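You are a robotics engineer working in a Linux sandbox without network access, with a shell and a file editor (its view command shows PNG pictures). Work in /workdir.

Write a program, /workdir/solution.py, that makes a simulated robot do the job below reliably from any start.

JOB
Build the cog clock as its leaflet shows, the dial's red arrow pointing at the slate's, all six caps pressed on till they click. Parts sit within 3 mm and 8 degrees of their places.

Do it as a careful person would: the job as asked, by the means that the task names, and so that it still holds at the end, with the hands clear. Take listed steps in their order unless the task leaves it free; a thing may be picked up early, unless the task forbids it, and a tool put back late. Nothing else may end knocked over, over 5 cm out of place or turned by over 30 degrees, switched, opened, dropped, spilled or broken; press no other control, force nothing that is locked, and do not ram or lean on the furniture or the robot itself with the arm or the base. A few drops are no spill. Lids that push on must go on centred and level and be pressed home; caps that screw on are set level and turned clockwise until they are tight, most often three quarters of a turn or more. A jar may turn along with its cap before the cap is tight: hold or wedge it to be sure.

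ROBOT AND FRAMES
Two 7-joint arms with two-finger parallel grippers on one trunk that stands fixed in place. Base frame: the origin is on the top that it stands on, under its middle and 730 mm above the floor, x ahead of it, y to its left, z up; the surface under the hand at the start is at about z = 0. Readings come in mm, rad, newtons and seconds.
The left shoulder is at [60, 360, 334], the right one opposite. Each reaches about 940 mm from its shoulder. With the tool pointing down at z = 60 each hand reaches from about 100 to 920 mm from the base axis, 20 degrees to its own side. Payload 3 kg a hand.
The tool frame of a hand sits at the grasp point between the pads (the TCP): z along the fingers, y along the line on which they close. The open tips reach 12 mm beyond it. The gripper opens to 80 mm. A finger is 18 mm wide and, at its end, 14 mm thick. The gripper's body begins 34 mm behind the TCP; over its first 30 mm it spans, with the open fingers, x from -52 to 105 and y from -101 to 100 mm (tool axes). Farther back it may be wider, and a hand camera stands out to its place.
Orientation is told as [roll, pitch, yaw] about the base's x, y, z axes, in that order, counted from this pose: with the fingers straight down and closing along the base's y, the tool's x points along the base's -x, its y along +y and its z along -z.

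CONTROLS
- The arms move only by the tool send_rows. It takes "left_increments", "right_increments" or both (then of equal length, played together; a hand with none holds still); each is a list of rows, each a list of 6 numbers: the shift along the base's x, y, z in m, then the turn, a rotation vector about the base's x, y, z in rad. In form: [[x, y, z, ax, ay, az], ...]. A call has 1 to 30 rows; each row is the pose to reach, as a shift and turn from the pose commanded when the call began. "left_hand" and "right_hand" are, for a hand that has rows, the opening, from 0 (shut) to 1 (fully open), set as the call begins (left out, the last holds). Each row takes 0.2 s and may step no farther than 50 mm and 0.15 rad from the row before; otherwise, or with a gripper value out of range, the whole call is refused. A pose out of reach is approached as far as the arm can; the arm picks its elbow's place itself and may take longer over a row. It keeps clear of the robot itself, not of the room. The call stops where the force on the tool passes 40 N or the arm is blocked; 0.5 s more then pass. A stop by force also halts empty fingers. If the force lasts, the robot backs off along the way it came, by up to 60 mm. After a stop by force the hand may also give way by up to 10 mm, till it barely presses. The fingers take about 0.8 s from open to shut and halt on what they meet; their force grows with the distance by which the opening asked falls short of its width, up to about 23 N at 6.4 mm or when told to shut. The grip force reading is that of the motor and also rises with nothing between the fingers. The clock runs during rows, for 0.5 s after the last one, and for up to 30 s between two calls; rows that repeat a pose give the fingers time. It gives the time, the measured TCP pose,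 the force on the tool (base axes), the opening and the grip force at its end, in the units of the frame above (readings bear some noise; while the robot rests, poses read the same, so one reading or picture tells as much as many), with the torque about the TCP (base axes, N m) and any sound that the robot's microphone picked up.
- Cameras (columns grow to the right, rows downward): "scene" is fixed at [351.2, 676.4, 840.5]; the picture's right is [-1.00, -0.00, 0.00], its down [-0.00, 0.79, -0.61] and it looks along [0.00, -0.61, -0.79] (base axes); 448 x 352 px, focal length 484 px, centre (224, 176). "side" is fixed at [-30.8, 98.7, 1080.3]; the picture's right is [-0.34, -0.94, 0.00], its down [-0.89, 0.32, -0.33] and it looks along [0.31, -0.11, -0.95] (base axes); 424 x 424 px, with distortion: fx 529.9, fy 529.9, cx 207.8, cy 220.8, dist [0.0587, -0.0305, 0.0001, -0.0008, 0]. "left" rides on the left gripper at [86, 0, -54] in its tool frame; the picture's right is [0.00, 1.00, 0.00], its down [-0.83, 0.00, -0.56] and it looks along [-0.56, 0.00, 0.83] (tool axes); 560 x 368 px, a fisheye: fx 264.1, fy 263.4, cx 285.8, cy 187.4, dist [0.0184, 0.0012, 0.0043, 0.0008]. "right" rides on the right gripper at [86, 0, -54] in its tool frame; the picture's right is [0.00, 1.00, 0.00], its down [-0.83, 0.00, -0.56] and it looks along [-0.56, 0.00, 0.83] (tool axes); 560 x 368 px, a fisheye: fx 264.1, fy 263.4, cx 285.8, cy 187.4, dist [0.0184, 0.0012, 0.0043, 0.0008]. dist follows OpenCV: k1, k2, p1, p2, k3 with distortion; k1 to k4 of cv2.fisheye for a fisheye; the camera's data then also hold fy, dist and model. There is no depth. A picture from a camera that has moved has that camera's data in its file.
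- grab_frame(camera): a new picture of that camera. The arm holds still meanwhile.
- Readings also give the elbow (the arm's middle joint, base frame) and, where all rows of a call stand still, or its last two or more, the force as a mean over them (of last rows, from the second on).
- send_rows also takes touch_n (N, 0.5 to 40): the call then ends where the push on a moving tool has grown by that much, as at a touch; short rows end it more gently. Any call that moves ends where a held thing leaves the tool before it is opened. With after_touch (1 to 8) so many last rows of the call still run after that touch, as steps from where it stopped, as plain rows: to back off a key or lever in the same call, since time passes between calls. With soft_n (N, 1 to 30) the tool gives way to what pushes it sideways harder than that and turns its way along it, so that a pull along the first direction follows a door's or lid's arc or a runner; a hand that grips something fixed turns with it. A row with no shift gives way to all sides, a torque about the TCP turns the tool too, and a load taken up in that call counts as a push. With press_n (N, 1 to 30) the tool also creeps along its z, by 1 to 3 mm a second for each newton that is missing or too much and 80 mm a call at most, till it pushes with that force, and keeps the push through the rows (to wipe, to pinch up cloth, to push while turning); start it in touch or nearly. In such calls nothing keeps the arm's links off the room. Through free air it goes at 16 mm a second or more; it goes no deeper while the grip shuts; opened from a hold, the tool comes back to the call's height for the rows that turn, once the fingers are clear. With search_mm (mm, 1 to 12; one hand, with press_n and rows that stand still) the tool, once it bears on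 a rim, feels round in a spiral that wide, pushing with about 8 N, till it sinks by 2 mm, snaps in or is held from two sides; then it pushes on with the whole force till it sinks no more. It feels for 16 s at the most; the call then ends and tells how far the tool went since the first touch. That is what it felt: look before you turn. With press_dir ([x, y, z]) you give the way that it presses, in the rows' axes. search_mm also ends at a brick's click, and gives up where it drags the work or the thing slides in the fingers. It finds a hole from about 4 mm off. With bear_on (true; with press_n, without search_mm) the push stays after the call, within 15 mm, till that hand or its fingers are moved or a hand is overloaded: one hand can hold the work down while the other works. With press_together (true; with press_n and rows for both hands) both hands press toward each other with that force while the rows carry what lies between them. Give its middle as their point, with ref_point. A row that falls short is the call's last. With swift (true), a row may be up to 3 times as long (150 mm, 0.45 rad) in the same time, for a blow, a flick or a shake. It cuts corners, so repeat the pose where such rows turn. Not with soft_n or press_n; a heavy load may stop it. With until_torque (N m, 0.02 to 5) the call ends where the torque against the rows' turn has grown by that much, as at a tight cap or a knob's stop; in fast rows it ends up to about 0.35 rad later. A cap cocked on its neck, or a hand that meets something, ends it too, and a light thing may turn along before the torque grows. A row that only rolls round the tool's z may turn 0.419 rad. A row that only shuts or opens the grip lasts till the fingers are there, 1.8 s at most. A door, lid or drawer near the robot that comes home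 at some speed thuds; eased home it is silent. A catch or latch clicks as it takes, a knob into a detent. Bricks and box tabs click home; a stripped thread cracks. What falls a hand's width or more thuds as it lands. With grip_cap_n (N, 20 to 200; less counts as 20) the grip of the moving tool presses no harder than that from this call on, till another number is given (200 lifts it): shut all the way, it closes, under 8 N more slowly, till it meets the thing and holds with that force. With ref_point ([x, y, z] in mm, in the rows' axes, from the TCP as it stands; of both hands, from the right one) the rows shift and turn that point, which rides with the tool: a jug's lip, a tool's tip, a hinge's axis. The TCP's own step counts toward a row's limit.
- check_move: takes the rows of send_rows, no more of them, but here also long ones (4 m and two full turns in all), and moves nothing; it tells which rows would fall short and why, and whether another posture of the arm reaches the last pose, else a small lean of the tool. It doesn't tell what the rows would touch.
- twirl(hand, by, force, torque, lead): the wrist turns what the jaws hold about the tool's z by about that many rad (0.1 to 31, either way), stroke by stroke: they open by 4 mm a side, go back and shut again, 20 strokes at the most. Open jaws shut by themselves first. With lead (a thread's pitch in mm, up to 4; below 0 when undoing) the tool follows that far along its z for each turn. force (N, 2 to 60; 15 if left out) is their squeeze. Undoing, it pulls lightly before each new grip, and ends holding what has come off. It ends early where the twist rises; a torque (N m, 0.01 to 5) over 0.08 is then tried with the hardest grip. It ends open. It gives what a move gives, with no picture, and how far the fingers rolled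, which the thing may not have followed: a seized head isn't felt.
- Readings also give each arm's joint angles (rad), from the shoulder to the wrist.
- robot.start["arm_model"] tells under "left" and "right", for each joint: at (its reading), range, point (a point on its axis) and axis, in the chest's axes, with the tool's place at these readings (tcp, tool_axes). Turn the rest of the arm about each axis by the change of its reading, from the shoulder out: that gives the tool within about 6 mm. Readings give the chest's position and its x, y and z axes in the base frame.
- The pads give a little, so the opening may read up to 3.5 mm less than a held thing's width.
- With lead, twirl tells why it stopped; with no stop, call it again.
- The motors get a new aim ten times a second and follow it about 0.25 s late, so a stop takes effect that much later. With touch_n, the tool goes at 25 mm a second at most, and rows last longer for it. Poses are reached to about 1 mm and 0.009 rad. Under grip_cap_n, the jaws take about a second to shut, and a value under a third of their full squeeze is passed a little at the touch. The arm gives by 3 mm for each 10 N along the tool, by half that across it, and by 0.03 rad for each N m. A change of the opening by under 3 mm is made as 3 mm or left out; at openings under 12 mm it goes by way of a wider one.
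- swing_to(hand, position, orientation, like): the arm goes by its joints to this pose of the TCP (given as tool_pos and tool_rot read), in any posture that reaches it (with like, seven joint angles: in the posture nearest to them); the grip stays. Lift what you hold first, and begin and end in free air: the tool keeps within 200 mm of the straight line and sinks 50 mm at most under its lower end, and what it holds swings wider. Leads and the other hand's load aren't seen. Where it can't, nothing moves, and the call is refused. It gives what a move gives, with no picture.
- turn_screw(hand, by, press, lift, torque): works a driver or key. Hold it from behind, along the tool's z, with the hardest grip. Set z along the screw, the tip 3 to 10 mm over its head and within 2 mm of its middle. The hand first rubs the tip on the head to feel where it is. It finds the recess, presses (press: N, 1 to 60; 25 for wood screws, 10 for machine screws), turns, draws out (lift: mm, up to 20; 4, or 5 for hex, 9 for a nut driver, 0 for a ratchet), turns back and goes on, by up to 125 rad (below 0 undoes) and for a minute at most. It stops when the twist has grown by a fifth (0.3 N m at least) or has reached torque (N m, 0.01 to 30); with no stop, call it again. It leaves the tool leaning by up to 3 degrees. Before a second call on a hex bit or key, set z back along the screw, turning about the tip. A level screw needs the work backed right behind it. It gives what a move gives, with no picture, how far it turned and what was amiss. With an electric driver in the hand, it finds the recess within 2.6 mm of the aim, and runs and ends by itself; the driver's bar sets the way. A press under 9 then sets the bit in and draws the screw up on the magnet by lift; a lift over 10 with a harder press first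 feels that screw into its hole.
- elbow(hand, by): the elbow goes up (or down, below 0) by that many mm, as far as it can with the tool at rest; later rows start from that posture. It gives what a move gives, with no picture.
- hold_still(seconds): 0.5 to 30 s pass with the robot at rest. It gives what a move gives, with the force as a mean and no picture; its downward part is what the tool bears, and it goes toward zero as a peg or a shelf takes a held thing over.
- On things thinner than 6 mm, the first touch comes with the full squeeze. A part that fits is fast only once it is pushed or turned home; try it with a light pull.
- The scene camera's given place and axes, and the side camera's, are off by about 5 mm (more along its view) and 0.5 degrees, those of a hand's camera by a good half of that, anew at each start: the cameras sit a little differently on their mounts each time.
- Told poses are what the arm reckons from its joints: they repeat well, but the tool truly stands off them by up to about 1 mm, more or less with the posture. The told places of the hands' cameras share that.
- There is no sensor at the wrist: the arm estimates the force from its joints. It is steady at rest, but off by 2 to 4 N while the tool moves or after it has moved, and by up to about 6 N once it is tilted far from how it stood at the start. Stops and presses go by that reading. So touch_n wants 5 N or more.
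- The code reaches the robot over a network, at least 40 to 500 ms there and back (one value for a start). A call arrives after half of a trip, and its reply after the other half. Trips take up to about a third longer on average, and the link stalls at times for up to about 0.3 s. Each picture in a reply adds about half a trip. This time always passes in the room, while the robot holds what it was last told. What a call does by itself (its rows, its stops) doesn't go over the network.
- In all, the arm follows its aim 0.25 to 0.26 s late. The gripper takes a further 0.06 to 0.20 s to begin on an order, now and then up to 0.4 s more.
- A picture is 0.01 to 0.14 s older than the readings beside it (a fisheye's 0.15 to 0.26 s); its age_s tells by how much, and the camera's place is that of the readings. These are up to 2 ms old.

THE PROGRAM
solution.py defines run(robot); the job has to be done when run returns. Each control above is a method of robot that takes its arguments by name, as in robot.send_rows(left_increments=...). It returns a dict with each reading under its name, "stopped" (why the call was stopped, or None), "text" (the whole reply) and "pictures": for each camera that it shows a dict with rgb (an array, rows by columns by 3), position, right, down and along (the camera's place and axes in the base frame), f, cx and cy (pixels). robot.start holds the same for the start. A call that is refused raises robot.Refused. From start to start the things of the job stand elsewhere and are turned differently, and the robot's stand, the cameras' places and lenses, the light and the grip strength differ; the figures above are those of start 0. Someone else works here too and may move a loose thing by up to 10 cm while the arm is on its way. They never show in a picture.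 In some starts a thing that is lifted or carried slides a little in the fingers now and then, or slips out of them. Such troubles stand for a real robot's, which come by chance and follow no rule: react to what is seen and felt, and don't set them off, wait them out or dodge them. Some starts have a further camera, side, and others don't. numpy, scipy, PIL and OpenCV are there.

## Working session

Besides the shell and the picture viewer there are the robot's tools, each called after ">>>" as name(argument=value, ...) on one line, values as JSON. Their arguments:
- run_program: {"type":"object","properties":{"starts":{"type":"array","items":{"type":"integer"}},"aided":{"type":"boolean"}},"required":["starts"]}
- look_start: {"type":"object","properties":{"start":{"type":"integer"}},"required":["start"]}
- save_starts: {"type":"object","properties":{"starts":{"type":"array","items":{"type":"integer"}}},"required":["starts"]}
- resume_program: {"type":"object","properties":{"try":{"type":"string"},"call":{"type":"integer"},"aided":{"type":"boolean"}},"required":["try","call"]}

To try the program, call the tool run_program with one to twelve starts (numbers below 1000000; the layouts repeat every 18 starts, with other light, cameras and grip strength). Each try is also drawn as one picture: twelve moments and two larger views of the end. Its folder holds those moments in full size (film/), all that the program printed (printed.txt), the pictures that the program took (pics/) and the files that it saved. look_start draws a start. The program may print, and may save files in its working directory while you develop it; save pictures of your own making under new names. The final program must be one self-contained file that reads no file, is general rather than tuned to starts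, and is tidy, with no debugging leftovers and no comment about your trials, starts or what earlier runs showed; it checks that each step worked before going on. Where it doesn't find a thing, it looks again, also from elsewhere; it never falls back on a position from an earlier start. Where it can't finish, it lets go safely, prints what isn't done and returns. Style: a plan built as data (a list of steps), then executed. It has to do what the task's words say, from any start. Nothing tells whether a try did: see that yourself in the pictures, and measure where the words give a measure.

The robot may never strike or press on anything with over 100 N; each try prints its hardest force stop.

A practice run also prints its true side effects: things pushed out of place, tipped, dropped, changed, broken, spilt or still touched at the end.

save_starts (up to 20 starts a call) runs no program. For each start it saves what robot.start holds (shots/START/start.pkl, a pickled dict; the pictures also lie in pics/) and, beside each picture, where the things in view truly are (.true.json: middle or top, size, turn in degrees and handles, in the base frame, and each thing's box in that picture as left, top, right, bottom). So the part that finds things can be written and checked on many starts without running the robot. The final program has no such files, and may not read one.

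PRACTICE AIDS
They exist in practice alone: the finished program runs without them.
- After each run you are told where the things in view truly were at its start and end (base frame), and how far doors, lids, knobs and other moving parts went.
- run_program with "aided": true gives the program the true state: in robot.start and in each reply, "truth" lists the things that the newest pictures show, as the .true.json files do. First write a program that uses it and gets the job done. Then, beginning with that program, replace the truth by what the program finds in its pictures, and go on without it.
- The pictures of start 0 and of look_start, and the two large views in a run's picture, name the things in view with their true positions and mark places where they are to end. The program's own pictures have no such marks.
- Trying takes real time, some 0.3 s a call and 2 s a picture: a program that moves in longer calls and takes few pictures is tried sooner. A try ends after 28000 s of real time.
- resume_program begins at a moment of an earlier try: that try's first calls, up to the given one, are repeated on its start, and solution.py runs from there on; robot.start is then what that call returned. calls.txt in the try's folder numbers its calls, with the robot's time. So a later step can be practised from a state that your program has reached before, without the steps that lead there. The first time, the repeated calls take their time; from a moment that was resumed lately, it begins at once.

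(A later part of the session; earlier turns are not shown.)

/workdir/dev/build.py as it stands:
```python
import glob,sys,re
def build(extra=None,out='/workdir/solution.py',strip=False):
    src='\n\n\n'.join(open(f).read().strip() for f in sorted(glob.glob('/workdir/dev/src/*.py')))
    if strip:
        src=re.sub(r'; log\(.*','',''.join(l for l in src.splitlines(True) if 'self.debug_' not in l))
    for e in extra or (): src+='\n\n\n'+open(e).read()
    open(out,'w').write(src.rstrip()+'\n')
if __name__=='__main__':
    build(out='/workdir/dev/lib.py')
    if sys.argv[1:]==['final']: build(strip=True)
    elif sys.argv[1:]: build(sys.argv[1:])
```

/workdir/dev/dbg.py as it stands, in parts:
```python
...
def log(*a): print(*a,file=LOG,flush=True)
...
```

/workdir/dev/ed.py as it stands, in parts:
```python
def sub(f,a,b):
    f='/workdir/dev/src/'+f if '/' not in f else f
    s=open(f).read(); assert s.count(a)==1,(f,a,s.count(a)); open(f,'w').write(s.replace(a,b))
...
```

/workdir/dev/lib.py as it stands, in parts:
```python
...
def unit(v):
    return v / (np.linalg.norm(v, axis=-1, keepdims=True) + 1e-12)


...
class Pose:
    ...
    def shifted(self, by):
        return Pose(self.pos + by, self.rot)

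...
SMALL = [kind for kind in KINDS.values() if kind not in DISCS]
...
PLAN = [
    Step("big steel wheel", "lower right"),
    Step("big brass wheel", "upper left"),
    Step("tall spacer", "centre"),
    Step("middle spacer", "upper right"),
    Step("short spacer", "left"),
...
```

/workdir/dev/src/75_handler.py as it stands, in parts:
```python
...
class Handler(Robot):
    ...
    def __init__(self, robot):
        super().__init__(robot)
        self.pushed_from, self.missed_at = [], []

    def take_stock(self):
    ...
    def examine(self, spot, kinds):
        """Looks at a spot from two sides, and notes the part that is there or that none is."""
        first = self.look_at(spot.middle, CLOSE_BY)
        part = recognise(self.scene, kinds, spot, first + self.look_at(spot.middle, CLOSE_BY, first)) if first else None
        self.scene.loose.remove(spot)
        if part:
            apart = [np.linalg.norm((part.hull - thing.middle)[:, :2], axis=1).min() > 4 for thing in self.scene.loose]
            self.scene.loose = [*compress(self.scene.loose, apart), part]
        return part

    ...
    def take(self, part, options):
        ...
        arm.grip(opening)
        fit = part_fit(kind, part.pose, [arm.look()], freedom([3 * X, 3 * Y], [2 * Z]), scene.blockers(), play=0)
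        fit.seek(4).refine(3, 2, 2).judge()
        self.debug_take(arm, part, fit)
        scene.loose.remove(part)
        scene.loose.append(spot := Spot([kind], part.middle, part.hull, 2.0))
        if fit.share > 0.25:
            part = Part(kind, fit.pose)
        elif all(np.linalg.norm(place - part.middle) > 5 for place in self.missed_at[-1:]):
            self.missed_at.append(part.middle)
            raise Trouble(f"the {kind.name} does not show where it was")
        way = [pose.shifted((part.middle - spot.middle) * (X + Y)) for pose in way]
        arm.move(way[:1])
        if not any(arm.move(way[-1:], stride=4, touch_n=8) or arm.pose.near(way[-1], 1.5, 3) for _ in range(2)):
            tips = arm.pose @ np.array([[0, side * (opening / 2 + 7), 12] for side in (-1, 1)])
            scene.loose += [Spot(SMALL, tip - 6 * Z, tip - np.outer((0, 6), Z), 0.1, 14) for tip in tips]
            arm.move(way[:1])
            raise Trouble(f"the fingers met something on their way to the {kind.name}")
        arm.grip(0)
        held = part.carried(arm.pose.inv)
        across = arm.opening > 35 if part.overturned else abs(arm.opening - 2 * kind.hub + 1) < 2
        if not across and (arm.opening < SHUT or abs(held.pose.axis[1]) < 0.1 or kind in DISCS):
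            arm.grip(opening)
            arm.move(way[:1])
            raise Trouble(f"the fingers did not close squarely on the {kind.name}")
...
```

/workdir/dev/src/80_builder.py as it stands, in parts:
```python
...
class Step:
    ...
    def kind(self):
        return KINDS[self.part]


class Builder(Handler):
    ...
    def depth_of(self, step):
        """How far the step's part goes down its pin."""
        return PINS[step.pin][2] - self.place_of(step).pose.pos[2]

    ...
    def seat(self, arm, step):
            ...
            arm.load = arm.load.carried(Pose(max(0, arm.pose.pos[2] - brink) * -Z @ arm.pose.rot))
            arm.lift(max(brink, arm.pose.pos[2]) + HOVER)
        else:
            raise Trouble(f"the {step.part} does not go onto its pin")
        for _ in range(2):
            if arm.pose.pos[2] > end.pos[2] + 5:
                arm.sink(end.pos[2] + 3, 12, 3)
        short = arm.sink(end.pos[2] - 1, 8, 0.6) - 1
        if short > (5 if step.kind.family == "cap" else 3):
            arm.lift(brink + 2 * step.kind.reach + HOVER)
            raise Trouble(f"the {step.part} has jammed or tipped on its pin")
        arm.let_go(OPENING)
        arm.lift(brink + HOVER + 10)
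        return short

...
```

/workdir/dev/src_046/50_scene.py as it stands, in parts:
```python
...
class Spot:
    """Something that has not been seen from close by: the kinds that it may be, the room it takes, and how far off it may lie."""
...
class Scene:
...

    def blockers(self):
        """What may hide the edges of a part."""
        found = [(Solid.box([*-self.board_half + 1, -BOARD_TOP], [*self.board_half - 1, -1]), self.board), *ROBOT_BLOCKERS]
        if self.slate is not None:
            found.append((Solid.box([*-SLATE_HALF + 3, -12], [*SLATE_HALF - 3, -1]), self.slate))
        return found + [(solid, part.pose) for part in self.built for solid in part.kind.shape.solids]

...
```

```bash
cd /workdir; cat > /tmp/e.py <<'E'
from ed import *
sub('80_builder.py','''        if short > (5 if step.kind.family == "cap" else 3):
''','''        if short > max(4.5, self.depth_of(step) - 14):
''')
sub('75_handler.py','''        self.pushed_from, self.missed_at = [], []
''','''        self.pushed_from, self.mishaps = [], {}

    def recurs(self, mishap, place):
        """Notes a mishap. Tells whether the last one of its sort happened at the same place."""
        last, self.mishaps[mishap] = self.mishaps.get(mishap, np.inf), place
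        return np.linalg.norm(last - place) < 5
''')
sub('75_handler.py','''        elif all(np.linalg.norm(place - part.middle) > 5 for place in self.missed_at[-1:]):
            self.missed_at.append(part.middle)
''','''        elif not self.recurs("unseen", part.middle):
''')
sub('75_handler.py','''            tips = arm.pose @ np.array([[0, side * (opening / 2 + 7), 12] for side in (-1, 1)])
            scene.loose += [Spot(SMALL, tip - 6 * Z, tip - np.outer((0, 6), Z), 0.1, 14) for tip in tips]
''','''            if self.recurs("blocked", part.middle):
                scene.suspect(arm.pose @ np.array([[0, side * (opening / 2 + 7), 12] for side in (-1, 1)]))
''')
sub('75_handler.py','''        scene.loose.remove(spot)
        squared''','''        scene.loose = [thing for thing in scene.loose if thing is not spot and thing.weight > 0]
        squared''')
sub('50_scene.py','''    def blockers(self):''','''    def suspect(self, tips):
        """Notes, as spots of no weight, that something unseen may lie under each of the finger tips."""
        self.loose += [Spot(SMALL, tip - 6 * Z, tip - np.outer((0, 6), Z), 0.0, 14) for tip in tips]

    def blockers(self):''')
E
PYTHONPATH=/workdir/dev python /tmp/e.py; cat > dev/x_tip.py <<'E'


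PLAN[:] = [PLAN[2], PLAN[4], PLAN[9 - 9], PLAN[9], *PLAN[14:]]
Sound = Builder
class Builder(Sound):
    seats = {}
    def seat(s, arm, step):
        s.seats[step] = s.seats.get(step, 0) + 1; s.aims = 0
        return super().seat(arm, step)
    def take_aim(s, arm, step, knocked):
        end = super().take_aim(arm, step, knocked); s.aims += 1
        off = {1: 2.8, 2: -2.8}.get(s.seats[step], 0) if s.aims == 1 else {1: 1.6}.get(s.seats[step], 0) if s.aims == 2 else 0
        log("  OFF", off)
        return end.shifted(unit(end.rot[:, 0] * (X + Y)) * off)
E
python dev/build.py dev/dbg.py dev/x_tip.py; grep -n "def seat\|def take_aim" dev/dbg.py
```

```text
91:    def seat(s,arm,step):
```

>>> run_program(starts=[489,623,644])

```text
start 489: the program ran to its end; ended at 806 s after 585 calls; force stops 0; side effects: none; picture: runs/049_start489/film.png
truly, at the start (base frame, mm): slate plaque middle [365.0, 0.0, 52.0], turned -90.0 degrees; big brass wheel middle [515.0, 280.0, 18.0], turned 162.0 degrees; copper wheel middle [362.0, 295.0, 18.0], turned -66.0 degrees; short spacer middle [218.0, 334.0, 17.0], turned 16.0 degrees; big steel wheel middle [511.0, -363.0, 18.0], turned -135.0 degrees; teal wheel middle [385.0, -180.0, 18.0], turned 108.0 degrees; short spacer middle [131.0, 146.0, 5.0], turned 149.0 degrees; small brass wheel middle [389.0, 175.0, 18.0], turned 67.0 degrees; middle spacer middle [305.0, 397.0, 10.0], turned 113.0 degrees; tall spacer middle [177.0, 349.0, 15.0], turned -161.0 degrees; clock dial middle [327.0, -335.0, 18.0], turned -95.0 degrees; hour hand middle [230.0, -52.0, 17.0], turned 40.0 degrees; minute hand middle [110.0, -151.0, 5.0], turned -53.0 degrees; pearl cap middle [237.0, 165.0, 18.0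], turned -90.0 degrees; pearl cap middle [209.0, -200.0, 18.0], turned 5.0 degrees; pearl cap middle [253.0, 202.0, 18.0], turned 15.0 degrees
truly, at the end (base frame, mm): slate plaque middle [365.0, -1.0, 52.0], turned -90.0 degrees; big brass wheel middle [515.0, 280.0, 18.0], turned 162.0 degrees; copper wheel middle [362.0, 295.0, 18.0], turned -66.0 degrees; short spacer middle [218.0, 334.0, 17.0], turned 16.0 degrees; big steel wheel middle [331.0, -62.0, 30.0], turned -162.0 degrees; teal wheel middle [385.0, -180.0, 18.0], turned 108.0 degrees; short spacer middle [341.0, 75.0, 29.0], turned 120.0 degrees; small brass wheel middle [389.0, 175.0, 18.0], turned 67.0 degrees; middle spacer middle [305.0, 397.0, 10.0], turned 113.0 degrees; tall spacer middle [365.0, -1.0, 39.0], turned -174.0 degrees; clock dial middle [365.0, -1.0, 60.0], turned -88.0 degrees; hour hand middle [370.0, 8.0, 71.0], turned -31.0 degrees; minute hand middle [373.0, -15.0, 80.0], turned -151.0 degrees; pearl cap middle [365.0, -1.0, 91.0], turned -89.0 degrees; pearl cap middle [331.0, -63.0, 42.0], turned 5.0 degrees; pearl cap middle [253.0, 202.0, 18.0], turned 15.0 degrees
tall spacer: the tall spacer has jammed or tipped on its pin
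short spacer: the short spacer has jammed or tipped on its pin
big steel wheel: the big steel wheel does not sit right
The clock is built.

start 623: the program ran to its end; ended at 741 s after 547 calls; force stops 0; side effects: none; picture: runs/049_start623/film.png
truly, at the start (base frame, mm): slate plaque middle [365.0, 0.0, 52.0], turned -90.0 degrees; big brass wheel middle [445.0, 283.0, 18.0], turned 20.0 degrees; copper wheel middle [411.0, 187.0, 18.0], turned 106.0 degrees; short spacer middle [193.0, 174.0, 17.0], turned 23.0 degrees; big steel wheel middle [463.0, -350.0, 18.0], turned 78.0 degrees; teal wheel middle [462.0, -227.0, 18.0], turned -34.0 degrees; short spacer middle [228.0, 403.0, 5.0], turned 171.0 degrees; small brass wheel middle [492.0, 64.0, 18.0], turned -74.0 degrees; middle spacer middle [204.0, 283.0, 22.0], turned 118.0 degrees; tall spacer middle [215.0, 219.0, 27.0], turned 173.0 degrees; clock dial middle [335.0, -292.0, 18.0], turned -90.0 degrees; hour hand middle [203.0, -316.0, 17.0], turned -130.0 degrees; minute hand middle [205.0, -53.0, 17.0], turned -67.0 degrees; pearl cap middle [220.0, 125.0, 18.0], turned 61.0 degrees; pearl cap middle [181.0, -173.0, 6.0], turned 175.0 degrees; pearl cap middle [263.0, 193.0, 18.0], turned 103.0 degrees
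truly, at the end (base frame, mm): slate plaque middle [367.0, 0.0, 52.0], turned -90.0 degrees; big brass wheel middle [445.0, 283.0, 18.0], turned 20.0 degrees; copper wheel middle [411.0, 187.0, 18.0], turned 106.0 degrees; short spacer middle [342.0, 76.0, 29.0], turned 64.0 degrees; big steel wheel middle [333.0, -62.0, 30.0], turned 123.0 degrees; teal wheel middle [462.0, -227.0, 18.0], turned -34.0 degrees; short spacer middle [228.0, 403.0, 5.0], turned 171.0 degrees; small brass wheel middle [492.0, 64.0, 18.0], turned -74.0 degrees; middle spacer middle [204.0, 283.0, 22.0], turned 118.0 degrees; tall spacer middle [367.0, 0.0, 39.0], turned 170.0 degrees; clock dial middle [367.0, 0.0, 60.0], turned -89.0 degrees; hour hand middle [372.0, 10.0, 71.0], turned -32.0 degrees; minute hand middle [375.0, -15.0, 80.0], turned -150.0 degrees; pearl cap middle [333.0, -62.0, 42.0], turned 60.0 degrees; pearl cap middle [181.0, -173.0, 6.0], turned 175.0 degrees; pearl cap middle [367.0, 0.0, 91.0], turned 105.0 degrees
short spacer: the short spacer has jammed or tipped on its pin
The clock is built.

start 644: the program ran to its end; ended at 776 s after 532 calls; force stops 0; side effects: none; picture: runs/049_start644/film.png
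truly, at the start (base frame, mm): slate plaque middle [365.0, -50.0, 52.0], turned -90.0 degrees; big brass wheel middle [329.0, 142.0, 18.0], turned 49.0 degrees; copper wheel middle [475.0, 158.0, 18.0], turned 64.0 degrees; short spacer middle [251.0, 189.0, 17.0], turned -179.0 degrees; big steel wheel middle [489.0, -385.0, 18.0], turned 74.0 degrees; teal wheel middle [433.0, -224.0, 18.0], turned 37.0 degrees; short spacer middle [177.0, 210.0, 8.0], turned -88.0 degrees; small brass wheel middle [499.0, -15.0, 18.0], turned 72.0 degrees; middle spacer middle [282.0, 330.0, 10.0], turned -108.0 degrees; tall spacer middle [164.0, 300.0, 8.0], turned 88.0 degrees; clock dial middle [335.0, -342.0, 18.0], turned -90.0 degrees; hour hand middle [187.0, -69.0, 16.0], turned -89.0 degrees; minute hand middle [326.0, -467.0, 5.0], turned 172.0 degrees; pearl cap middle [226.0, 61.0, 18.0], turned 10.0 degrees; pearl cap middle [204.0, -168.0, 18.0], turned 23.0 degrees; pearl cap middle [227.0, 132.0, 18.0], turned -58.0 degrees
truly, at the end (base frame, mm): slate plaque middle [362.0, -50.0, 52.0], turned -90.0 degrees; big brass wheel middle [329.0, 142.0, 18.0], turned 49.0 degrees; copper wheel middle [475.0, 158.0, 18.0], turned 64.0 degrees; short spacer middle [338.0, 26.0, 29.0], turned -104.0 degrees; big steel wheel middle [328.0, -112.0, 30.0], turned 54.0 degrees; teal wheel middle [433.0, -224.0, 18.0], turned 37.0 degrees; short spacer middle [177.0, 210.0, 8.0], turned -88.0 degrees; small brass wheel middle [499.0, -15.0, 18.0], turned 72.0 degrees; middle spacer middle [282.0, 330.0, 10.0], turned -108.0 degrees; tall spacer middle [362.0, -50.0, 39.0], turned -132.0 degrees; clock dial middle [362.0, -50.0, 60.0], turned -89.0 degrees; hour hand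 middle [368.0, -41.0, 71.0], turned -32.0 degrees; minute hand middle [370.0, -64.0, 80.0], turned -149.0 degrees; pearl cap middle [362.0, -50.0, 91.0], turned 10.0 degrees; pearl cap middle [328.0, -112.0, 42.0], turned 36.0 degrees; pearl cap middle [227.0, 132.0, 18.0], turned -58.0 degrees
The clock is built.
```

```bash
cd /workdir && ls dev dev/src && wc -l dev/src/*.py && python dev/build.py final && wc -l solution.py && awk 'length>130' solution.py | head
```

```text
dev:
ba_slate.py
brief.py
build.py
data.py
dbg.py
draw.py
ed.py
gather.py
geo.py
hard.pkl
lib.py
mot.py
mot0.py
pics.py
recs.py
scan1.py
scan2.py
scanview.py
selfmap.py
sheet.py
src
src_018
src_036
src_038
src_046
survey_old.py
t_align.py
t_bias.py
t_conf.py
t_cover.py
t_dial.py
t_edge.py
t_faint.py
t_flip.py
t_hard.py
t_ik.py
t_moves.py
t_opts.py
t_orc.py
t_p10.py
t_p11.py
t_p2.py
t_p3.py
t_p4.py
t_p5.py
t_p6.py
t_p7.py
t_p8.py
t_p9.py
t_picks.py
t_push.py
t_q.py
t_reach.py
t_rec.py
t_right.py
t_self.py
t_self2.py
t_self3.py
t_self4.py
t_self5.py
t_self6.py
t_self7.py
t_shape.py
t_show.py
t_slide.py
t_spots.py
t_stand.py
t_stock.py
t_survey.py
t_tall.py
t_terms.py
t_why.py
touch1.py
truth_tab.py
x_cap.py
x_corner.py
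x_elbow.py
x_flip.py
x_glide.py
x_near.py
x_o2.py
x_oracle.py
x_shift.py
x_tip.py

dev/src:
10_geometry.py
20_shapes.py
25_catalogue.py
30_vision.py
40_linkage.py
50_scene.py
55_recognition.py
60_room.py
65_grasps.py
70_robot.py
75_handler.py
80_builder.py
90_plan.py
   125 dev/src/10_geometry.py
    78 dev/src/20_shapes.py
   143 dev/src/25_catalogue.py
   294 dev/src/30_vision.py
   204 dev/src/40_linkage.py
   269 dev/src/50_scene.py
    73 dev/src/55_recognition.py
   207 dev/src/60_room.py
   131 dev/src/65_grasps.py
   140 dev/src/70_robot.py
   183 dev/src/75_handler.py
   254 dev/src/80_builder.py
    38 dev/src/90_plan.py
  2139 total
2139 solution.py
```

```bash
cd /workdir && cat dev/src/70_robot.py dev/src/75_handler.py
```

```text
# ---------------------------------------------------------------- moving about

# Where each camera goes to survey the table: its position, and the tool's yaw and pitch.
SURVEY = {"left": [((420, 280, 330), 0, 34), ((420, 20, 300), 0, 34), ((330, 60, 260), -46, 26), ((190, 150, 330), -90, 34)],
          "right": [((420, -330, 330), 0, 34), ((420, -90, 300), 0, 34), ((330, -100, 260), 46, 26), ((220, -170, 320), 90, 34),
                    ((220, 100, 300), 90, 26)]}

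# Where a thing may lie in the tool's frame for a close look or a wide one, as (cost, place).
CLOSE_BY = [(0, (10, 0, 62)), (8, (60, 0, 80)), (20, (40, 0, 135))]
FROM_AFAR = [(0, (-60, 0, 170)), (10, (-100, 0, 240))]


class Robot:
    """Both arms, with the scene that they work in."""

    def __init__(self, robot):
        self.arms = [Arm(robot, side) for side in SIDES]
        self.scene = self.busy = None

    def room(self):
        return Room(self.scene) if self.scene else None

    def glide(self, arm, goal, then):
        """Goes to the goal by a low way."""
        for way in low_ways(arm, self.room(), goal, then):
            if arm.reaches([*way, goal, *then]):
                arm.follow(way[:1], way, [goal])
                return True
        return False

    def fly(self, arm, goal, then, tight=False):
        """Goes up, swings across by the joints, which also sets the elbow right, and goes down to the goal."""
        room = self.room()
        rise, top = next(ways_up(arm, room, goal, arm.linkage.solve([goal])[0][0]) if room else iter(()), (None, None))
        if not rise:
            return False
        down, across = [*rise[::-1], goal], arm.linkage.poses(between(arm.posture, top))
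        if tight and not arm.reaches([*across, *down, *then]) and arm.reaches(across):
            return False
        if not (up := next((way for way, _ in islice(ways_up(arm, room, arm.aim, arm.posture), 6) if arm.reaches(way)), None)):
            return False
        arm.follow(up)
        postures = between(arm.posture, top)
        direct = within_reach(arm, room, postures) and room.passable(arm, arm.linkage.poses(postures))
        aloft = (direct or arm.swing_to(GATES[arm.side], tries=25)) and arm.swing_to(down[0], top, tries=3)
        if aloft and arm.reaches([*down, *then]):
            arm.retreat = rise if tight else []
            arm.follow(down[:-1], [goal])
            return True
        return False

    def travel(self, arm, goal, then=()):
        """Takes the hand to the goal, if there is a way there and on through the later poses. Tells whether there was."""
        if self.busy is not arm:
            self.park()
            self.busy = arm
            arm.swing_to(GATES[arm.side])
        if retreat := [pose for pose in arm.retreat if pose.pos[2] > arm.aim.pos[2]]:
            arm.move(retreat)
        arm.retreat, ends = [], [goal, *then]
        if body_gaps(arm, ends, arm.linkage.solve(ends)[0]).min() < 12:
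            return self.fly(arm, goal, then, tight=True)
        low = arm.load or arm.aim.near(goal, 90, 30)
        return any(go(arm, goal, then) for go in ((self.glide, self.fly) if low else (self.fly, self.glide)))

    def park(self):
        """Takes the busy arm out of the other's way."""
        if arm := self.busy:
            if not self.travel(arm, GATES[arm.side]):
                arm.lift(ALOFT)
                arm.swing_to(GATES[arm.side], tries=25)
            if not arm.swing_to(PARKED[arm.side]):
                raise Trouble(f"the {arm.side} arm finds no way back")
            self.busy = None

    def draw_back(self):
        """Brings the open hands up and away from wherever they stood."""
        for arm in self.arms:
            x, y, z = arm.pose.pos
            arm.move([Pose([min(x, 450), y, max(z, 330)], arm.pose.rot)], **{arm.side + "_hand": 1})
            arm.swing_to(PARKED[arm.side])

    def go_to_best(self, options, arms):
        """Starts on the cheapest option that an arm can follow, and returns the arm and the option's poses.

        An option is (cost, pose, plan): the pose is about where it ends, and plan(arm) gives its poses or None.
        """
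        room, ends, ranked = self.room(), [pose for _, pose, _ in options], []
        for arm in arms if options else ():
            detour = [0.03 * arm.aim.gap(end)[1] if arm is self.busy else 8 for end in ends]
            astray = [0.05 * max(0, 100 - SIDES[arm.side] * end.pos[1]) for end in ends]
            costs = strain(arm, room, ends) + detour + astray + [cost for cost, _, _ in options]
            ranked += [(cost, plan, arm) for cost, (_, _, plan) in zip(costs, options) if np.isfinite(cost)]
        ranked.sort(key=lambda entry: entry[0])
        if ranked:
            least, _, first = ranked[0]
            ranked.sort(key=lambda entry: ((entry[0] - least) // 30, entry[2] is not first))
        plans = ((arm, plan(arm)) for _, plan, arm in ranked)
        sound = ((arm, poses) for arm, poses in plans
                 if poses and np.isfinite(strain(arm, room, [*poses, poses[-1].shifted(25 * Z)])).all())
        for arm, poses in islice(sound, 100):
            if self.travel(arm, poses[0], poses[1:]):
                return arm, poses
        return None, None

    def survey(self):
        """Pictures of the whole table."""
        views = []
        for arm in self.arms:
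            own = []
            for position, yaw, pitch in SURVEY[arm.side]:
                if self.travel(arm, looking(np.array(position), tool_rot(yaw, pitch), CAMERA_MOUNT.pos)):
                    own.append(arm.look())
            if own and not self.scene:
                arm.board_tint = commonest_tint(np.vstack([view.board_tint() for view in own]))
                for view in own:
                    view.tint -= arm.board_tint
            views += own
        return views

    def corner_looks(self):
        """Pictures of the table's corners, of which the survey shows little."""
        low, high = self.scene.table_low + (200, 90), self.scene.table_high - (110, 90)
        corners = [self.scene.board @ [x, y, -BOARD_TOP] for y in (low[1], high[1]) for x in (low[0], high[0])]
        return [view for corner in corners for view in self.look_at(corner, FROM_AFAR)]

    def look_at(self, point, places, earlier=()):
        """A list of one picture of the point, from another side than the earlier ones; empty if no hand can look there."""
        room, blockers, options = self.room(), self.scene.blockers(), []
        around = point + np.c_[circle(9, 6), [-3] * 6]
        for yaw, pitch, (cost, at) in product(range(0, 360, 20), (0, 25, 48), places):
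            pose = looking(point, tool_rot(yaw, pitch), at)
            eye = pose @ CAMERA_MOUNT.pos
            alike = sum(max(0, 50 - angle(eye - point, view.pose.pos - point)) for view in earlier)
            hidden = sum(solid.hides(frame.inv @ around, frame.inv @ eye).mean() for solid, frame in blockers[:10])
            options.append((cost + 0.15 * pitch + alike + 40 * hidden, pose, partial(room.clear_way, [pose], 80, 10)))
        arm, _ = self.go_to_best(options, self.arms)
        if arm and arm.opening < 60:
            arm.grip(80)
        return [arm.look()] if arm else []
# ---------------------------------------------------------------- finding, taking and putting down


class Handler(Robot):
    """Finds loose parts, takes them up and puts them down elsewhere."""

    def __init__(self, robot):
        super().__init__(robot)
        self.pushed_from, self.mishaps = [], {}

    def recurs(self, mishap, place):
        """Notes a mishap. Tells whether the last one of its sort happened at the same place."""
        last, self.mishaps[mishap] = self.mishaps.get(mishap, np.inf), place
        return np.linalg.norm(last - place) < 5

    def take_stock(self):
        views = self.survey() + (self.corner_looks() if self.scene else [])
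        self.scene = scene = self.scene or Scene(views)
        if not scene.find_slate(views) and not scene.slate:
            self.scene = None
            raise Trouble("the slate is not in sight")
        scene.stale = False
        on_slate = [thing for thing in scene.loose if rectangle_distance(scene.slate, SLATE_HALF, thing.middle) < 0]
        scene.loose = on_slate + scene.spots(views, Grid(scene.board, scene.table_low, scene.table_high, 2.0))

    def examine(self, spot, kinds):
        """Looks at a spot from two sides, and notes the part that is there or that none is."""
        first = self.look_at(spot.middle, CLOSE_BY)
        part = recognise(self.scene, kinds, spot, first + self.look_at(spot.middle, CLOSE_BY, first)) if first else None
        self.scene.loose.remove(spot)
        if part:
            apart = [np.linalg.norm((part.hull - thing.middle)[:, :2], axis=1).min() > 4 for thing in self.scene.loose]
            self.scene.loose = [*compress(self.scene.loose, apart), part]
        return part

    def find(self, kind):
        """A part of this kind: among what is known, after a new survey, at every other spot, or on the slate."""
        for round_ in range(4):
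            if not self.scene or self.scene.stale or round_ in (1, 2):
                self.take_stock()
            for x, y in product((-78, 0, 78), (-42, 42)) if round_ == 3 else ():
                self.scene.expect(Part(kind, self.scene.slate @ Pose([x, y, 0])), spread=42)
            near = self.busy.aim.pos if self.busy else self.scene.slate.pos
            likeliest = sorted(self.scene.loose, key=lambda thing: np.linalg.norm(thing.middle - near) - 1000 * thing.weight)
            for thing in sorted(likeliest, key=lambda thing: isinstance(thing, Spot)):
                if thing in self.scene.loose and (kind in thing.kinds or round_ == 2):
                    part = thing if isinstance(thing, Part) else self.examine(thing, list(dict.fromkeys([kind, *thing.kinds])))
                    if part and part.kind is kind:
                        return part
        raise Stuck(f"no {kind.name} is to be found")

    def grasps_to_shift(self, part, grips):
        """Options of taking the part by these grips so that it can be put down elsewhere.

        Where the hand can't get over a small part, the fingers open wide, and one of them sweeps it to the middle.
        """
        def plan(poses, _arm):
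            for pose in poses:
                opening = opening_for(part, pose)
                if (room.clear_way(way_in(pose), opening, 1) and solids_gap(ROBOT_BLOCKERS, pose @ hand_points(opening)).min() > 2
                        and all(rest.gap([pose], narrower) > 1 for narrower in range(OPENING, opening, 13))):
                    return way_in(pose)
            return None

        room, rest = Room(self.scene, part), Room(self.scene, ignored=part)
        hemmed_in = part.kind in SMALL and solids_gap(ROBOT_BLOCKERS, part.middle) < 120
        for choices in filter(None, grips(room, part, 5 if hemmed_in else 15)):
            for offset in OFFSETS if hemmed_in else [0]:
                ranked = sorted(choices, key=lambda choice: choice[0] + bool(offset) * choice[1].pos[2])[:10]
                sweep = offset * ranked[0][1].rot[:, 1]
                poses = [pose.shifted(sweep) for _, pose in ranked if not (offset and topples(pose, part))]
                if poses and rest.can_slide(part, sweep):
                    yield ranked[0][0] + 5 * abs(offset) ** 0.5, poses[0], partial(plan, poses)

    def take(self, part, options):
        """Takes the part up by the best of the options. Returns the arm that holds it, or None if none will do."""
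        arm, way = self.go_to_best(list(options), self.arms)
        if not arm:
            return None
        kind, scene, opening = part.kind, self.scene, opening_for(part, way[-1])
        arm.grip(opening)
        fit = part_fit(kind, part.pose, [arm.look()], freedom([3 * X, 3 * Y], [2 * Z]), scene.blockers(), play=0)
        fit.seek(4).refine(3, 2, 2).judge()
        self.debug_take(arm, part, fit)
        scene.loose.remove(part)
        scene.loose.append(spot := Spot([kind], part.middle, part.hull, 2.0))
        if fit.share > 0.25:
            part = Part(kind, fit.pose)
        elif not self.recurs("unseen", part.middle):
            raise Trouble(f"the {kind.name} does not show where it was")
        way = [pose.shifted((part.middle - spot.middle) * (X + Y)) for pose in way]
        arm.move(way[:1])
        if not any(arm.move(way[-1:], stride=4, touch_n=8) or arm.pose.near(way[-1], 1.5, 3) for _ in range(2)):
            if self.recurs("blocked", part.middle):
                scene.suspect(arm.pose @ np.array([[0, side * (opening / 2 + 7), 12] for side in (-1, 1)]))
            arm.move(way[:1])
            raise Trouble(f"the fingers met something on their way to the {kind.name}")
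        arm.grip(0)
        held = part.carried(arm.pose.inv)
        across = arm.opening > 35 if part.overturned else abs(arm.opening - 2 * kind.hub + 1) < 2
        if not across and (arm.opening < SHUT or abs(held.pose.axis[1]) < 0.1 or kind in DISCS):
            arm.grip(opening)
            arm.move(way[:1])
            raise Trouble(f"the fingers did not close squarely on the {kind.name}")
        scene.loose = [thing for thing in scene.loose if thing is not spot and thing.weight > 0]
        squared = swing(held.pose.axis, held.pose.axis * (X + Z if across else Y))
        arm.load = Part(kind, held.pose.turned(squared, held.middle).shifted(-held.middle * Y))
        tops = [top[2] for top in scene.slate @ list(PINS.values()) if np.linalg.norm((top - part.middle)[:2]) < kind.reach]
        arm.lift(arm.aim.pos[2] + max([25, *(top + 10 - part.pose.pos[2] for top in tops)]))
        return arm

    def free_places(self, kind, near):
        """Points on level ground with room around them for a part and for the fingers, as (cost, point)."""
        scene = self.scene
        points = Grid(scene.board, scene.table_low, scene.table_high, 20.0).points.reshape(-1, 3)
        points[:, 2] = scene.ground(points)
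        around = points[:, None] + np.c_[circle(kind.reach + 30, 12), np.zeros(12)]
        points = points[np.all(scene.open_ground(around) & (scene.ground(around) == around[..., 2]), axis=1)]
        things = self.room().points
        space = np.array([np.linalg.norm((things - point)[:, :2], axis=1).min() for point in points]) - kind.reach
        awkward = np.max([280 - points[:, 0], points[:, 0] - 500, 260 - solids_gap(PEDESTALS, points), 0 * space], axis=0)
        costs = 0.02 * np.linalg.norm(points - near, axis=1) + 0.5 * np.maximum(60 - space, 0) + 0.2 * awkward
        return [(costs[i], points[i]) for i in np.argsort(costs)[:40] if space[i] > 15]

    def put_aside(self, arm):
        """Puts the load down at a free place, upright if it can be."""
        def plan(end, _arm):
            return room.clear_way([end.shifted(25 * Z), end], opening, 1) if room.arm_gap(arm, end) > 8 else None

        room, load, opening = self.room(), arm.load, round(min(arm.opening + 20, 80))
        places = self.free_places(load.kind, arm.aim.pos)
        for _, tool in set_downs(load)[:2]:
            ends = [(cost, Pose(point, turn(Z, yaw)) @ tool) for (cost, point), yaw in product(places, range(0, 360, 30))]
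            if way := self.go_to_best([(cost, end, partial(plan, end)) for cost, end in ends], [arm])[1]:
                break
        else:
            raise Trouble(f"there is no place to put the {load.kind.name} down")
        arm.sink(way[-1].pos[2] - 0.5, 7, 2.5)
        part = load.carried(arm.pose)
        self.scene.expect(part, spread=12 if part.pose.tilt < 45 else 30)
        arm.let_go(opening)
        arm.move([way_in(arm.aim.shifted(10 * Z), max(35, load.kind.reach + 15))[0]], stride=12)

    def shift(self, part):
        """Puts the part at a free place. Tells whether a hand could get at it."""
        for grips in [rim_holds] if part.overturned else [steady_holds] if part.kind in DISCS else [steady_holds, pinches]:
            if arm := self.take(part, self.grasps_to_shift(part, grips)):
                self.put_aside(arm)
                return True
        return False

    def push(self, part):
        """Pushes a small part out of a tight place, by a stroke not yet tried. Tells whether a hand could get behind it."""
        def plan(start, end, _arm):
            clear = room.clear_way(way_in(start), 0, 0.5) and rest.clear_way(in_steps(start, [end], 10, 90), 0, 0.5)
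            return clear and [way_in(start)[0], start, end]

        room, rest = Room(self.scene, part), Room(self.scene, ignored=part)
        options = [(cost, start, partial(plan, start, end)) for cost, start, end in strokes(rest, part)
                   if not any(start.near(earlier, 6, 20) for earlier in self.pushed_from)]
        arm, way = self.go_to_best(options, self.arms)
        if arm:
            above, start, end = way
            self.pushed_from.append(start)
            arm.grip(0)
            if arm.move([start], stride=4, touch_n=8) or arm.pose.near(start, 1.5, 3):
                arm.move([end], stride=4, touch_n=12)
            self.scene.loose.remove(part)
            self.scene.expect(part.carried(Pose((arm.pose.pos - start.pos) * (X + Y))), spread=25)
            arm.move([arm.aim.shifted(above.pos - start.pos)], stride=12)
        return bool(arm)

    def make_room(self, part):
        """Clears away the nearest neighbour of the part that a hand can get at."""
        def distance(thing):
            return np.linalg.norm(thing.hull - part.middle, axis=1).min()

        for thing in sorted(self.scene.loose, key=distance):
            if thing is not part and thing in self.scene.loose and distance(thing) < 140:
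                neighbour = thing if isinstance(thing, Part) else self.examine(thing, thing.kinds)
                if not neighbour or self.shift(neighbour):
                    return
        raise Stuck(f"no hand can get at the {part.kind.name}")
```

```bash
cd /workdir && cat dev/src/80_builder.py dev/src/90_plan.py
```

```text
# ---------------------------------------------------------------- building

HOVER = 8.0

# Shifts along the tool's x and y for finding a pin. From one picture its distance is less sure than its direction.
NUDGES = [(0, 0), (-1, 0), (1, 0), (0, 0), (0, 1), (0, -1), (-2, 0), (2, 0), (-3, 0), (3, 0)]


@dataclass(frozen=True)
class Step:
    """A part, the pin that it goes on, and its turn from the slate's arrow, anticlockwise in degrees."""
    part: str
    pin: str
    yaw: float = 0.0

    @property
    def kind(self):
        return KINDS[self.part]


class Builder(Handler):
    """Puts parts on their pins."""

    def place_of(self, step):
        """The step's part at its place, in the slate's frame."""
        x, y, _ = PINS[step.pin]
        below = sum(part.kind.height for part in self.scene.seated if np.hypot(*(part.pose.pos[:2] - (x, y))) < 1)
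        return Part(step.kind, Pose([x, y, below], turn(Z, step.yaw)))

    def depth_of(self, step):
        """How far the step's part goes down its pin."""
        return PINS[step.pin][2] - self.place_of(step).pose.pos[2]

    def seatings(self, step, load):
        """The tool's ways down the pin with this load, one for each turn at which the part looks the same."""
        place = self.scene.slate @ self.place_of(step).pose
        ends = [place @ Pose(rot=turn(Z, yaw)) @ load.pose.inv for yaw in np.arange(0, 360, step.kind.period or 15)]
        return [[end.shifted(Z * (self.depth_of(step) + HOVER)), end] for end in ends]

    def can_seat(self, arm, room, step, load):
        ways = self.seatings(step, load)
        costs = strain(arm, room, [way[-1] for way in ways])
        return any(cost < 25 and room.clear_way(way, OPENING, 1.5) for cost, way in zip(costs, ways))

    def grasps_to_seat(self, part, step):
        """Options of taking the part so that it can go straight onto its pin."""
        def plan(choices, arm):
            ways = (room.clear_way(way_in(pose), OPENING, 1) for _, pose in choices)
            return next((way for way in ways if way and self.can_seat(arm, room, step, part.carried(way[-1].inv))), None)

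        room = Room(self.scene, part)
        if part.pose.tilt < (30 if part.kind in DISCS else 6):
            for spin, pitch, _ in approaches(part, (0, 12, -12, 25), aligned=True):
                if choices := sorted(holds(room, part, spin, pitch, sideways=False), key=lambda choice: choice[0]):
                    yield choices[0][0] + 0.6 * abs(pitch), choices[0][1], partial(plan, choices)

    def check_load(self, arm, view, knocked):
        """Sees how the load sits in the fingers: as it was gripped, or slid, or tipped."""
        kind, tool = arm.load.kind, view.tool
        pose, (x, y, z) = tool @ arm.load.pose, tool.rot.T
        spin = [3 * pose.axis] if kind.period else []
        firm = part_fit(kind, pose, [view], freedom([2 * x, 0.5 * y, 0.4 * z], [0.5 * y, *spin]), play=0)
        firm.refine(5, 4, 3, 2, 2).judge()
        tips = (-14, 0, 14) if firm.share < (0.5 if knocked else 0.28) else (0,)
        guesses = [pose.turned(turn(y, degrees), tool.pos + 8 * z).shifted(-sunk * Z) for degrees in tips for sunk in (0, 3)]
        ways = freedom([3 * x, 0.5 * y, 3 * z], [(0.5 + 0.7 * max(tips)) * y, *spin])
        slid = best_fit([part_fit(kind, guess, [view], ways, play=0, doubt=0.06) for guess in guesses], 6, 5, 4, 3, 2, 2)
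        fit = slid if slid.net > firm.net + 12 else firm
        self.debug_load(arm, view, firm, slid, fit)
        if fit.share > 0.2:
            arm.load = Part(kind, tool.inv @ fit.pose)

    def check_slate(self, view, part):
        """The slate's pose as this view has it, with the part in front. Its place on the board is brought up to date."""
        scene = self.scene
        blockers = [(solid, other.pose) for other in [*scene.built, part] for solid in other.kind.shape.solids]
        guesses = [Fit(SLATE, scene.slate.turned(turn(Z, yaw)), [view], FLAT, blockers).seek(8) for yaw in (-2, 0, 2)]
        ways = freedom([3 * X, 3 * Y, Z], [0.4 * X, 0.4 * Y, Z])
        fit = Fit(SLATE, best_fit(guesses, 6, 4, 3).pose, [view], ways, blockers).refine(4, 3, 2, 2).judge()
        self.debug_slate(view, fit)
        if fit.share < 0.3:
            scene.stale = True
            raise Trouble("the slate is no longer where it was")
        scene.slate = Pose([*fit.pose.pos[:2], SLATE_TOP], turn(Z, fit.pose.yaw))
        return fit.pose

    def take_aim(self, arm, step, knocked):
        """Lines the load up over its pin by eye. Returns the tool's pose at the foot of the pin."""
        for _ in range(3):
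            view = arm.look()
            self.check_load(arm, view, knocked)
            sight = self.check_slate(view, arm.load.carried(view.tool)) @ PINS[step.pin] - view.pose.pos
            top = self.scene.slate @ PINS[step.pin]
            error = view.pose.pos + sight * (top - view.pose.pos)[2] / sight[2] - top
            nearest = min(self.seatings(step, arm.load), key=lambda way: arm.aim.gap(way[0])[1])
            above, end = (pose.shifted(error) for pose in nearest)
            if self.room().gap([end], OPENING) < -0.5:
                raise Trouble(f"the {step.part} has slid too far in the fingers")
            if arm.aim.near(above, 5, 4):
                break
            arm.follow([above])
        return end

    def seat(self, arm, step):
        """Threads the load onto its pin, lowers it and lets go. Returns how far above its place it was let go."""
        room = self.room()
        options = [(cost, way[-1], partial(room.clear_way, way, OPENING, margin))
                   for margin, cost in ((1.5, 0), (0, 30)) for way in self.seatings(step, arm.load)]
        if not self.go_to_best(options, [arm])[0]:
            raise Trouble(f"the {step.part} can't be brought to its pin as it is held")
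        for misses, nudge in enumerate(NUDGES):
            end = self.take_aim(arm, step, knocked=misses > 0)
            brink = end.pos[2] + self.depth_of(step)
            arm.settle(Pose([*(end @ [*nudge, 0])[:2], brink + 3], end.rot))
            self.debug_brink(arm, end, nudge)
            entered = any(depth - arm.sink(brink - depth, 10, 0.6) > 3.3 for depth in (4.5, 6.5))
            self.debug_entry(arm, end, brink, entered)
            if entered:
                break
            arm.load = arm.load.carried(Pose(max(0, arm.pose.pos[2] - brink) * -Z @ arm.pose.rot))
            arm.lift(max(brink, arm.pose.pos[2]) + HOVER)
        else:
            raise Trouble(f"the {step.part} does not go onto its pin")
        for _ in range(2):
            if arm.pose.pos[2] > end.pos[2] + 5:
                arm.sink(end.pos[2] + 3, 12, 3)
        short = arm.sink(end.pos[2] - 1, 8, 0.6) - 1
        if short > max(4.5, self.depth_of(step) - 14):
            arm.lift(brink + 2 * step.kind.reach + HOVER)
            raise Trouble(f"the {step.part} has jammed or tipped on its pin")
        arm.let_go(OPENING)
        arm.lift(brink + HOVER + 10)
        return short

    def press_home(self, cap):
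        """Presses on a cap with the shut fingers, harder each time, till it clicks."""
        room, options = Room(self.scene, cap), []
        for yaw, pitch in product(range(0, 360, 15), (0, 10)):
            pose = looking(cap.pose @ (cap.kind.height * Z), tool_rot(yaw, pitch), (0, 0, 12))
            options.append((pitch, pose, partial(room.clear_way, [pose.shifted(25 * Z), pose.shifted(4 * Z)], OPENING, 1)))
        arm, way = self.go_to_best(options, [self.busy])
        if arm:
            arm.grip(0)
            arm.follow(way)
            for force in range(10, 31, 4):
                if CLICK not in arm.sounds:
                    arm.bear_down(force)
            arm.lift(way[0].pos[2])
            if CLICK not in arm.sounds:
                arm.sink(way[-1].pos[2] - 18, 35, 0.8)
                arm.lift(way[0].pos[2])
            arm.grip(OPENING)

    def inspect(self, part, view, raised):
        """How well the view shows the part on its pin, and by how many mm too high and degrees turned it sits."""
        scene, kind = self.scene, replace(part.kind, colour=replace(part.kind.colour, margin=0.3))
        place = scene.slate.inv @ part.pose
        seen = self.check_slate(view, part) @ place
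        ways = freedom([0.4 * X, 0.4 * Y, 3 * Z], [8 * Z] if kind.period else [])
        guesses = [[seen.turned(turn(Z, yaw)).shifted(height * Z) for height in np.arange(0, max(raised, 0) + 2, 4)]
                   for yaw in np.arange(0, kind.period or 1, 12)]
        straight, *turned = ([part_fit(kind, pose, [view], ways, scene.blockers(), play=0) for pose in row] for row in guesses)
        fit = best_fit(straight, 6, 4, 3, 2, 2)
        for guess in best((guess.judge(2.5) for guess in chain(*turned)), 3):
            if guess.refine(6, 4, 3, 2, 2).judge().net > fit.net + 15:
                fit = guess
        self.debug_confirm(kind, view, seen, fit)
        return fit.share, (fit.pose.pos - seen.pos)[2], wrap(fit.pose.yaw - seen.yaw, kind.period or 360)

    def confirm(self, arm, step, raised):
        """Sees that the part sits at its place, and that a cap has clicked."""
        scene, place, is_cap = self.scene, self.place_of(step), step.kind.family == "cap"
        scene.loose.append(part := place.carried(scene.slate))
        if not (is_cap and CLICK in arm.sounds):
            view = arm.look()
            share, high, turned = self.inspect(part, view, raised)
            if share < 0.35 or high > 2 or abs(turned) > 5:
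                for other in self.look_at(part.middle, CLOSE_BY, [view]):
                    share, high, turned = max((share, high, turned), self.inspect(part, other, raised))
            if share < 0.24:
                scene.loose.remove(part)
                scene.expect(part, spread=35)
                raise Trouble(f"the {step.part} is not on its pin")
            part.pose = (scene.slate @ place.pose).turned(turn(Z, turned)).shifted(max(high, 0) * Z)
            if not is_cap and (high > 2 or abs(turned) > 5):
                raise Trouble(f"the {step.part} does not sit right")
        for _ in range(2):
            if is_cap and not self.clicked():
                self.press_home(part)
        if is_cap and not self.clicked():
            raise Stuck(f"the cap on the {step.pin} pin does not click")
        scene.loose.remove(part)
        scene.seated.append(place)

    def clicked(self):
        return any(CLICK in arm.sounds for arm in self.arms)

    def clear_hand(self):
        """Lifts the busy hand, and puts down what it holds."""
        if arm := self.busy:
            arm.lift(arm.aim.pos[2] + 20)
            if arm.load:
                self.put_aside(arm)

    def attempt(self, step):
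        """Seats the step's part, or first puts it where it can be taken for that. Tells whether it is seated."""
        part = self.find(step.kind)
        if part.overturned and 2 * part.kind.reach > 80:
            raise Stuck(f"the {step.part} lies on its face, and is too wide for the fingers")
        if arm := self.take(part, self.grasps_to_seat(part, step)):
            for other in self.arms:
                other.sounds = ""
            self.confirm(arm, step, self.seat(arm, step))
            return True
        if not (self.shift(part) or step.kind in SMALL and self.push(part)):
            self.make_room(part)
        return False

    def carry_out(self, step):
        """Tries till the step is done. When troubles mount, the table is surveyed anew, as things may have been moved."""
        troubled, troubles = False, 0
        for _ in range(20):
            try:
                if troubled:
                    self.clear_hand()
                troubled = False
                if self.attempt(step):
                    return
            except Trouble as trouble:
                print(f"{step.part}: {trouble}"); log("  TROUBLE", trouble)
                troubled, troubles = True, troubles + 1
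                if self.scene and troubles % 4 == 0:
                    self.scene.stale = True
                if isinstance(trouble, Slip):
                    self.scene.expect(trouble.part, spread=40)
        raise Stuck(f"the {step.part} could not be put on the {step.pin} pin")

    def lay_down(self):
        """Lowers a load that found no free place till it rests on what is below, and lets go of it."""
        if (arm := self.busy) and arm.load:
            height = arm.aim.pos[2]
            arm.sink(0, 7, 2.5)
            arm.let_go(OPENING)
            arm.lift(height)

    def retire(self):
        """Leaves the hands empty and clear of the work."""
        for action in (self.clear_hand, self.lay_down, self.park):
            try:
                action()
            except Trouble as trouble:
                print(f"While leaving: {trouble}.")


# ---------------------------------------------------------------- the leaflet's steps

PLAN = [
    Step("big steel wheel", "lower right"),
    Step("big brass wheel", "upper left"),
    Step("tall spacer", "centre"),
    Step("middle spacer", "upper right"),
    Step("short spacer", "left"),
    Step("short spacer", "right"),
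    Step("teal wheel", "right"),
    Step("copper wheel", "left"),
    Step("small brass wheel", "upper right"),
    Step("cap", "lower right"),
    Step("cap", "upper left"),
    Step("cap", "left"),
    Step("cap", "right"),
    Step("cap", "upper right"),
    Step("dial", "centre"),
    Step("hour hand", "centre", 57.5),
    Step("minute hand", "centre", -60),
    Step("cap", "centre"),
]


def run(robot):
    builder, undone = Builder(robot), list(PLAN)
    try:
        builder.draw_back()
        while undone:
            builder.carry_out(undone[0])
            del undone[0]
    except (Stuck, Trouble) as reason:
        print(f"Stopping: {reason}.")
    builder.retire()
    for step in undone:
        print(f"Not done: the {step.part} on the {step.pin} pin.")
    if not undone:
        print("The clock is built.")
```

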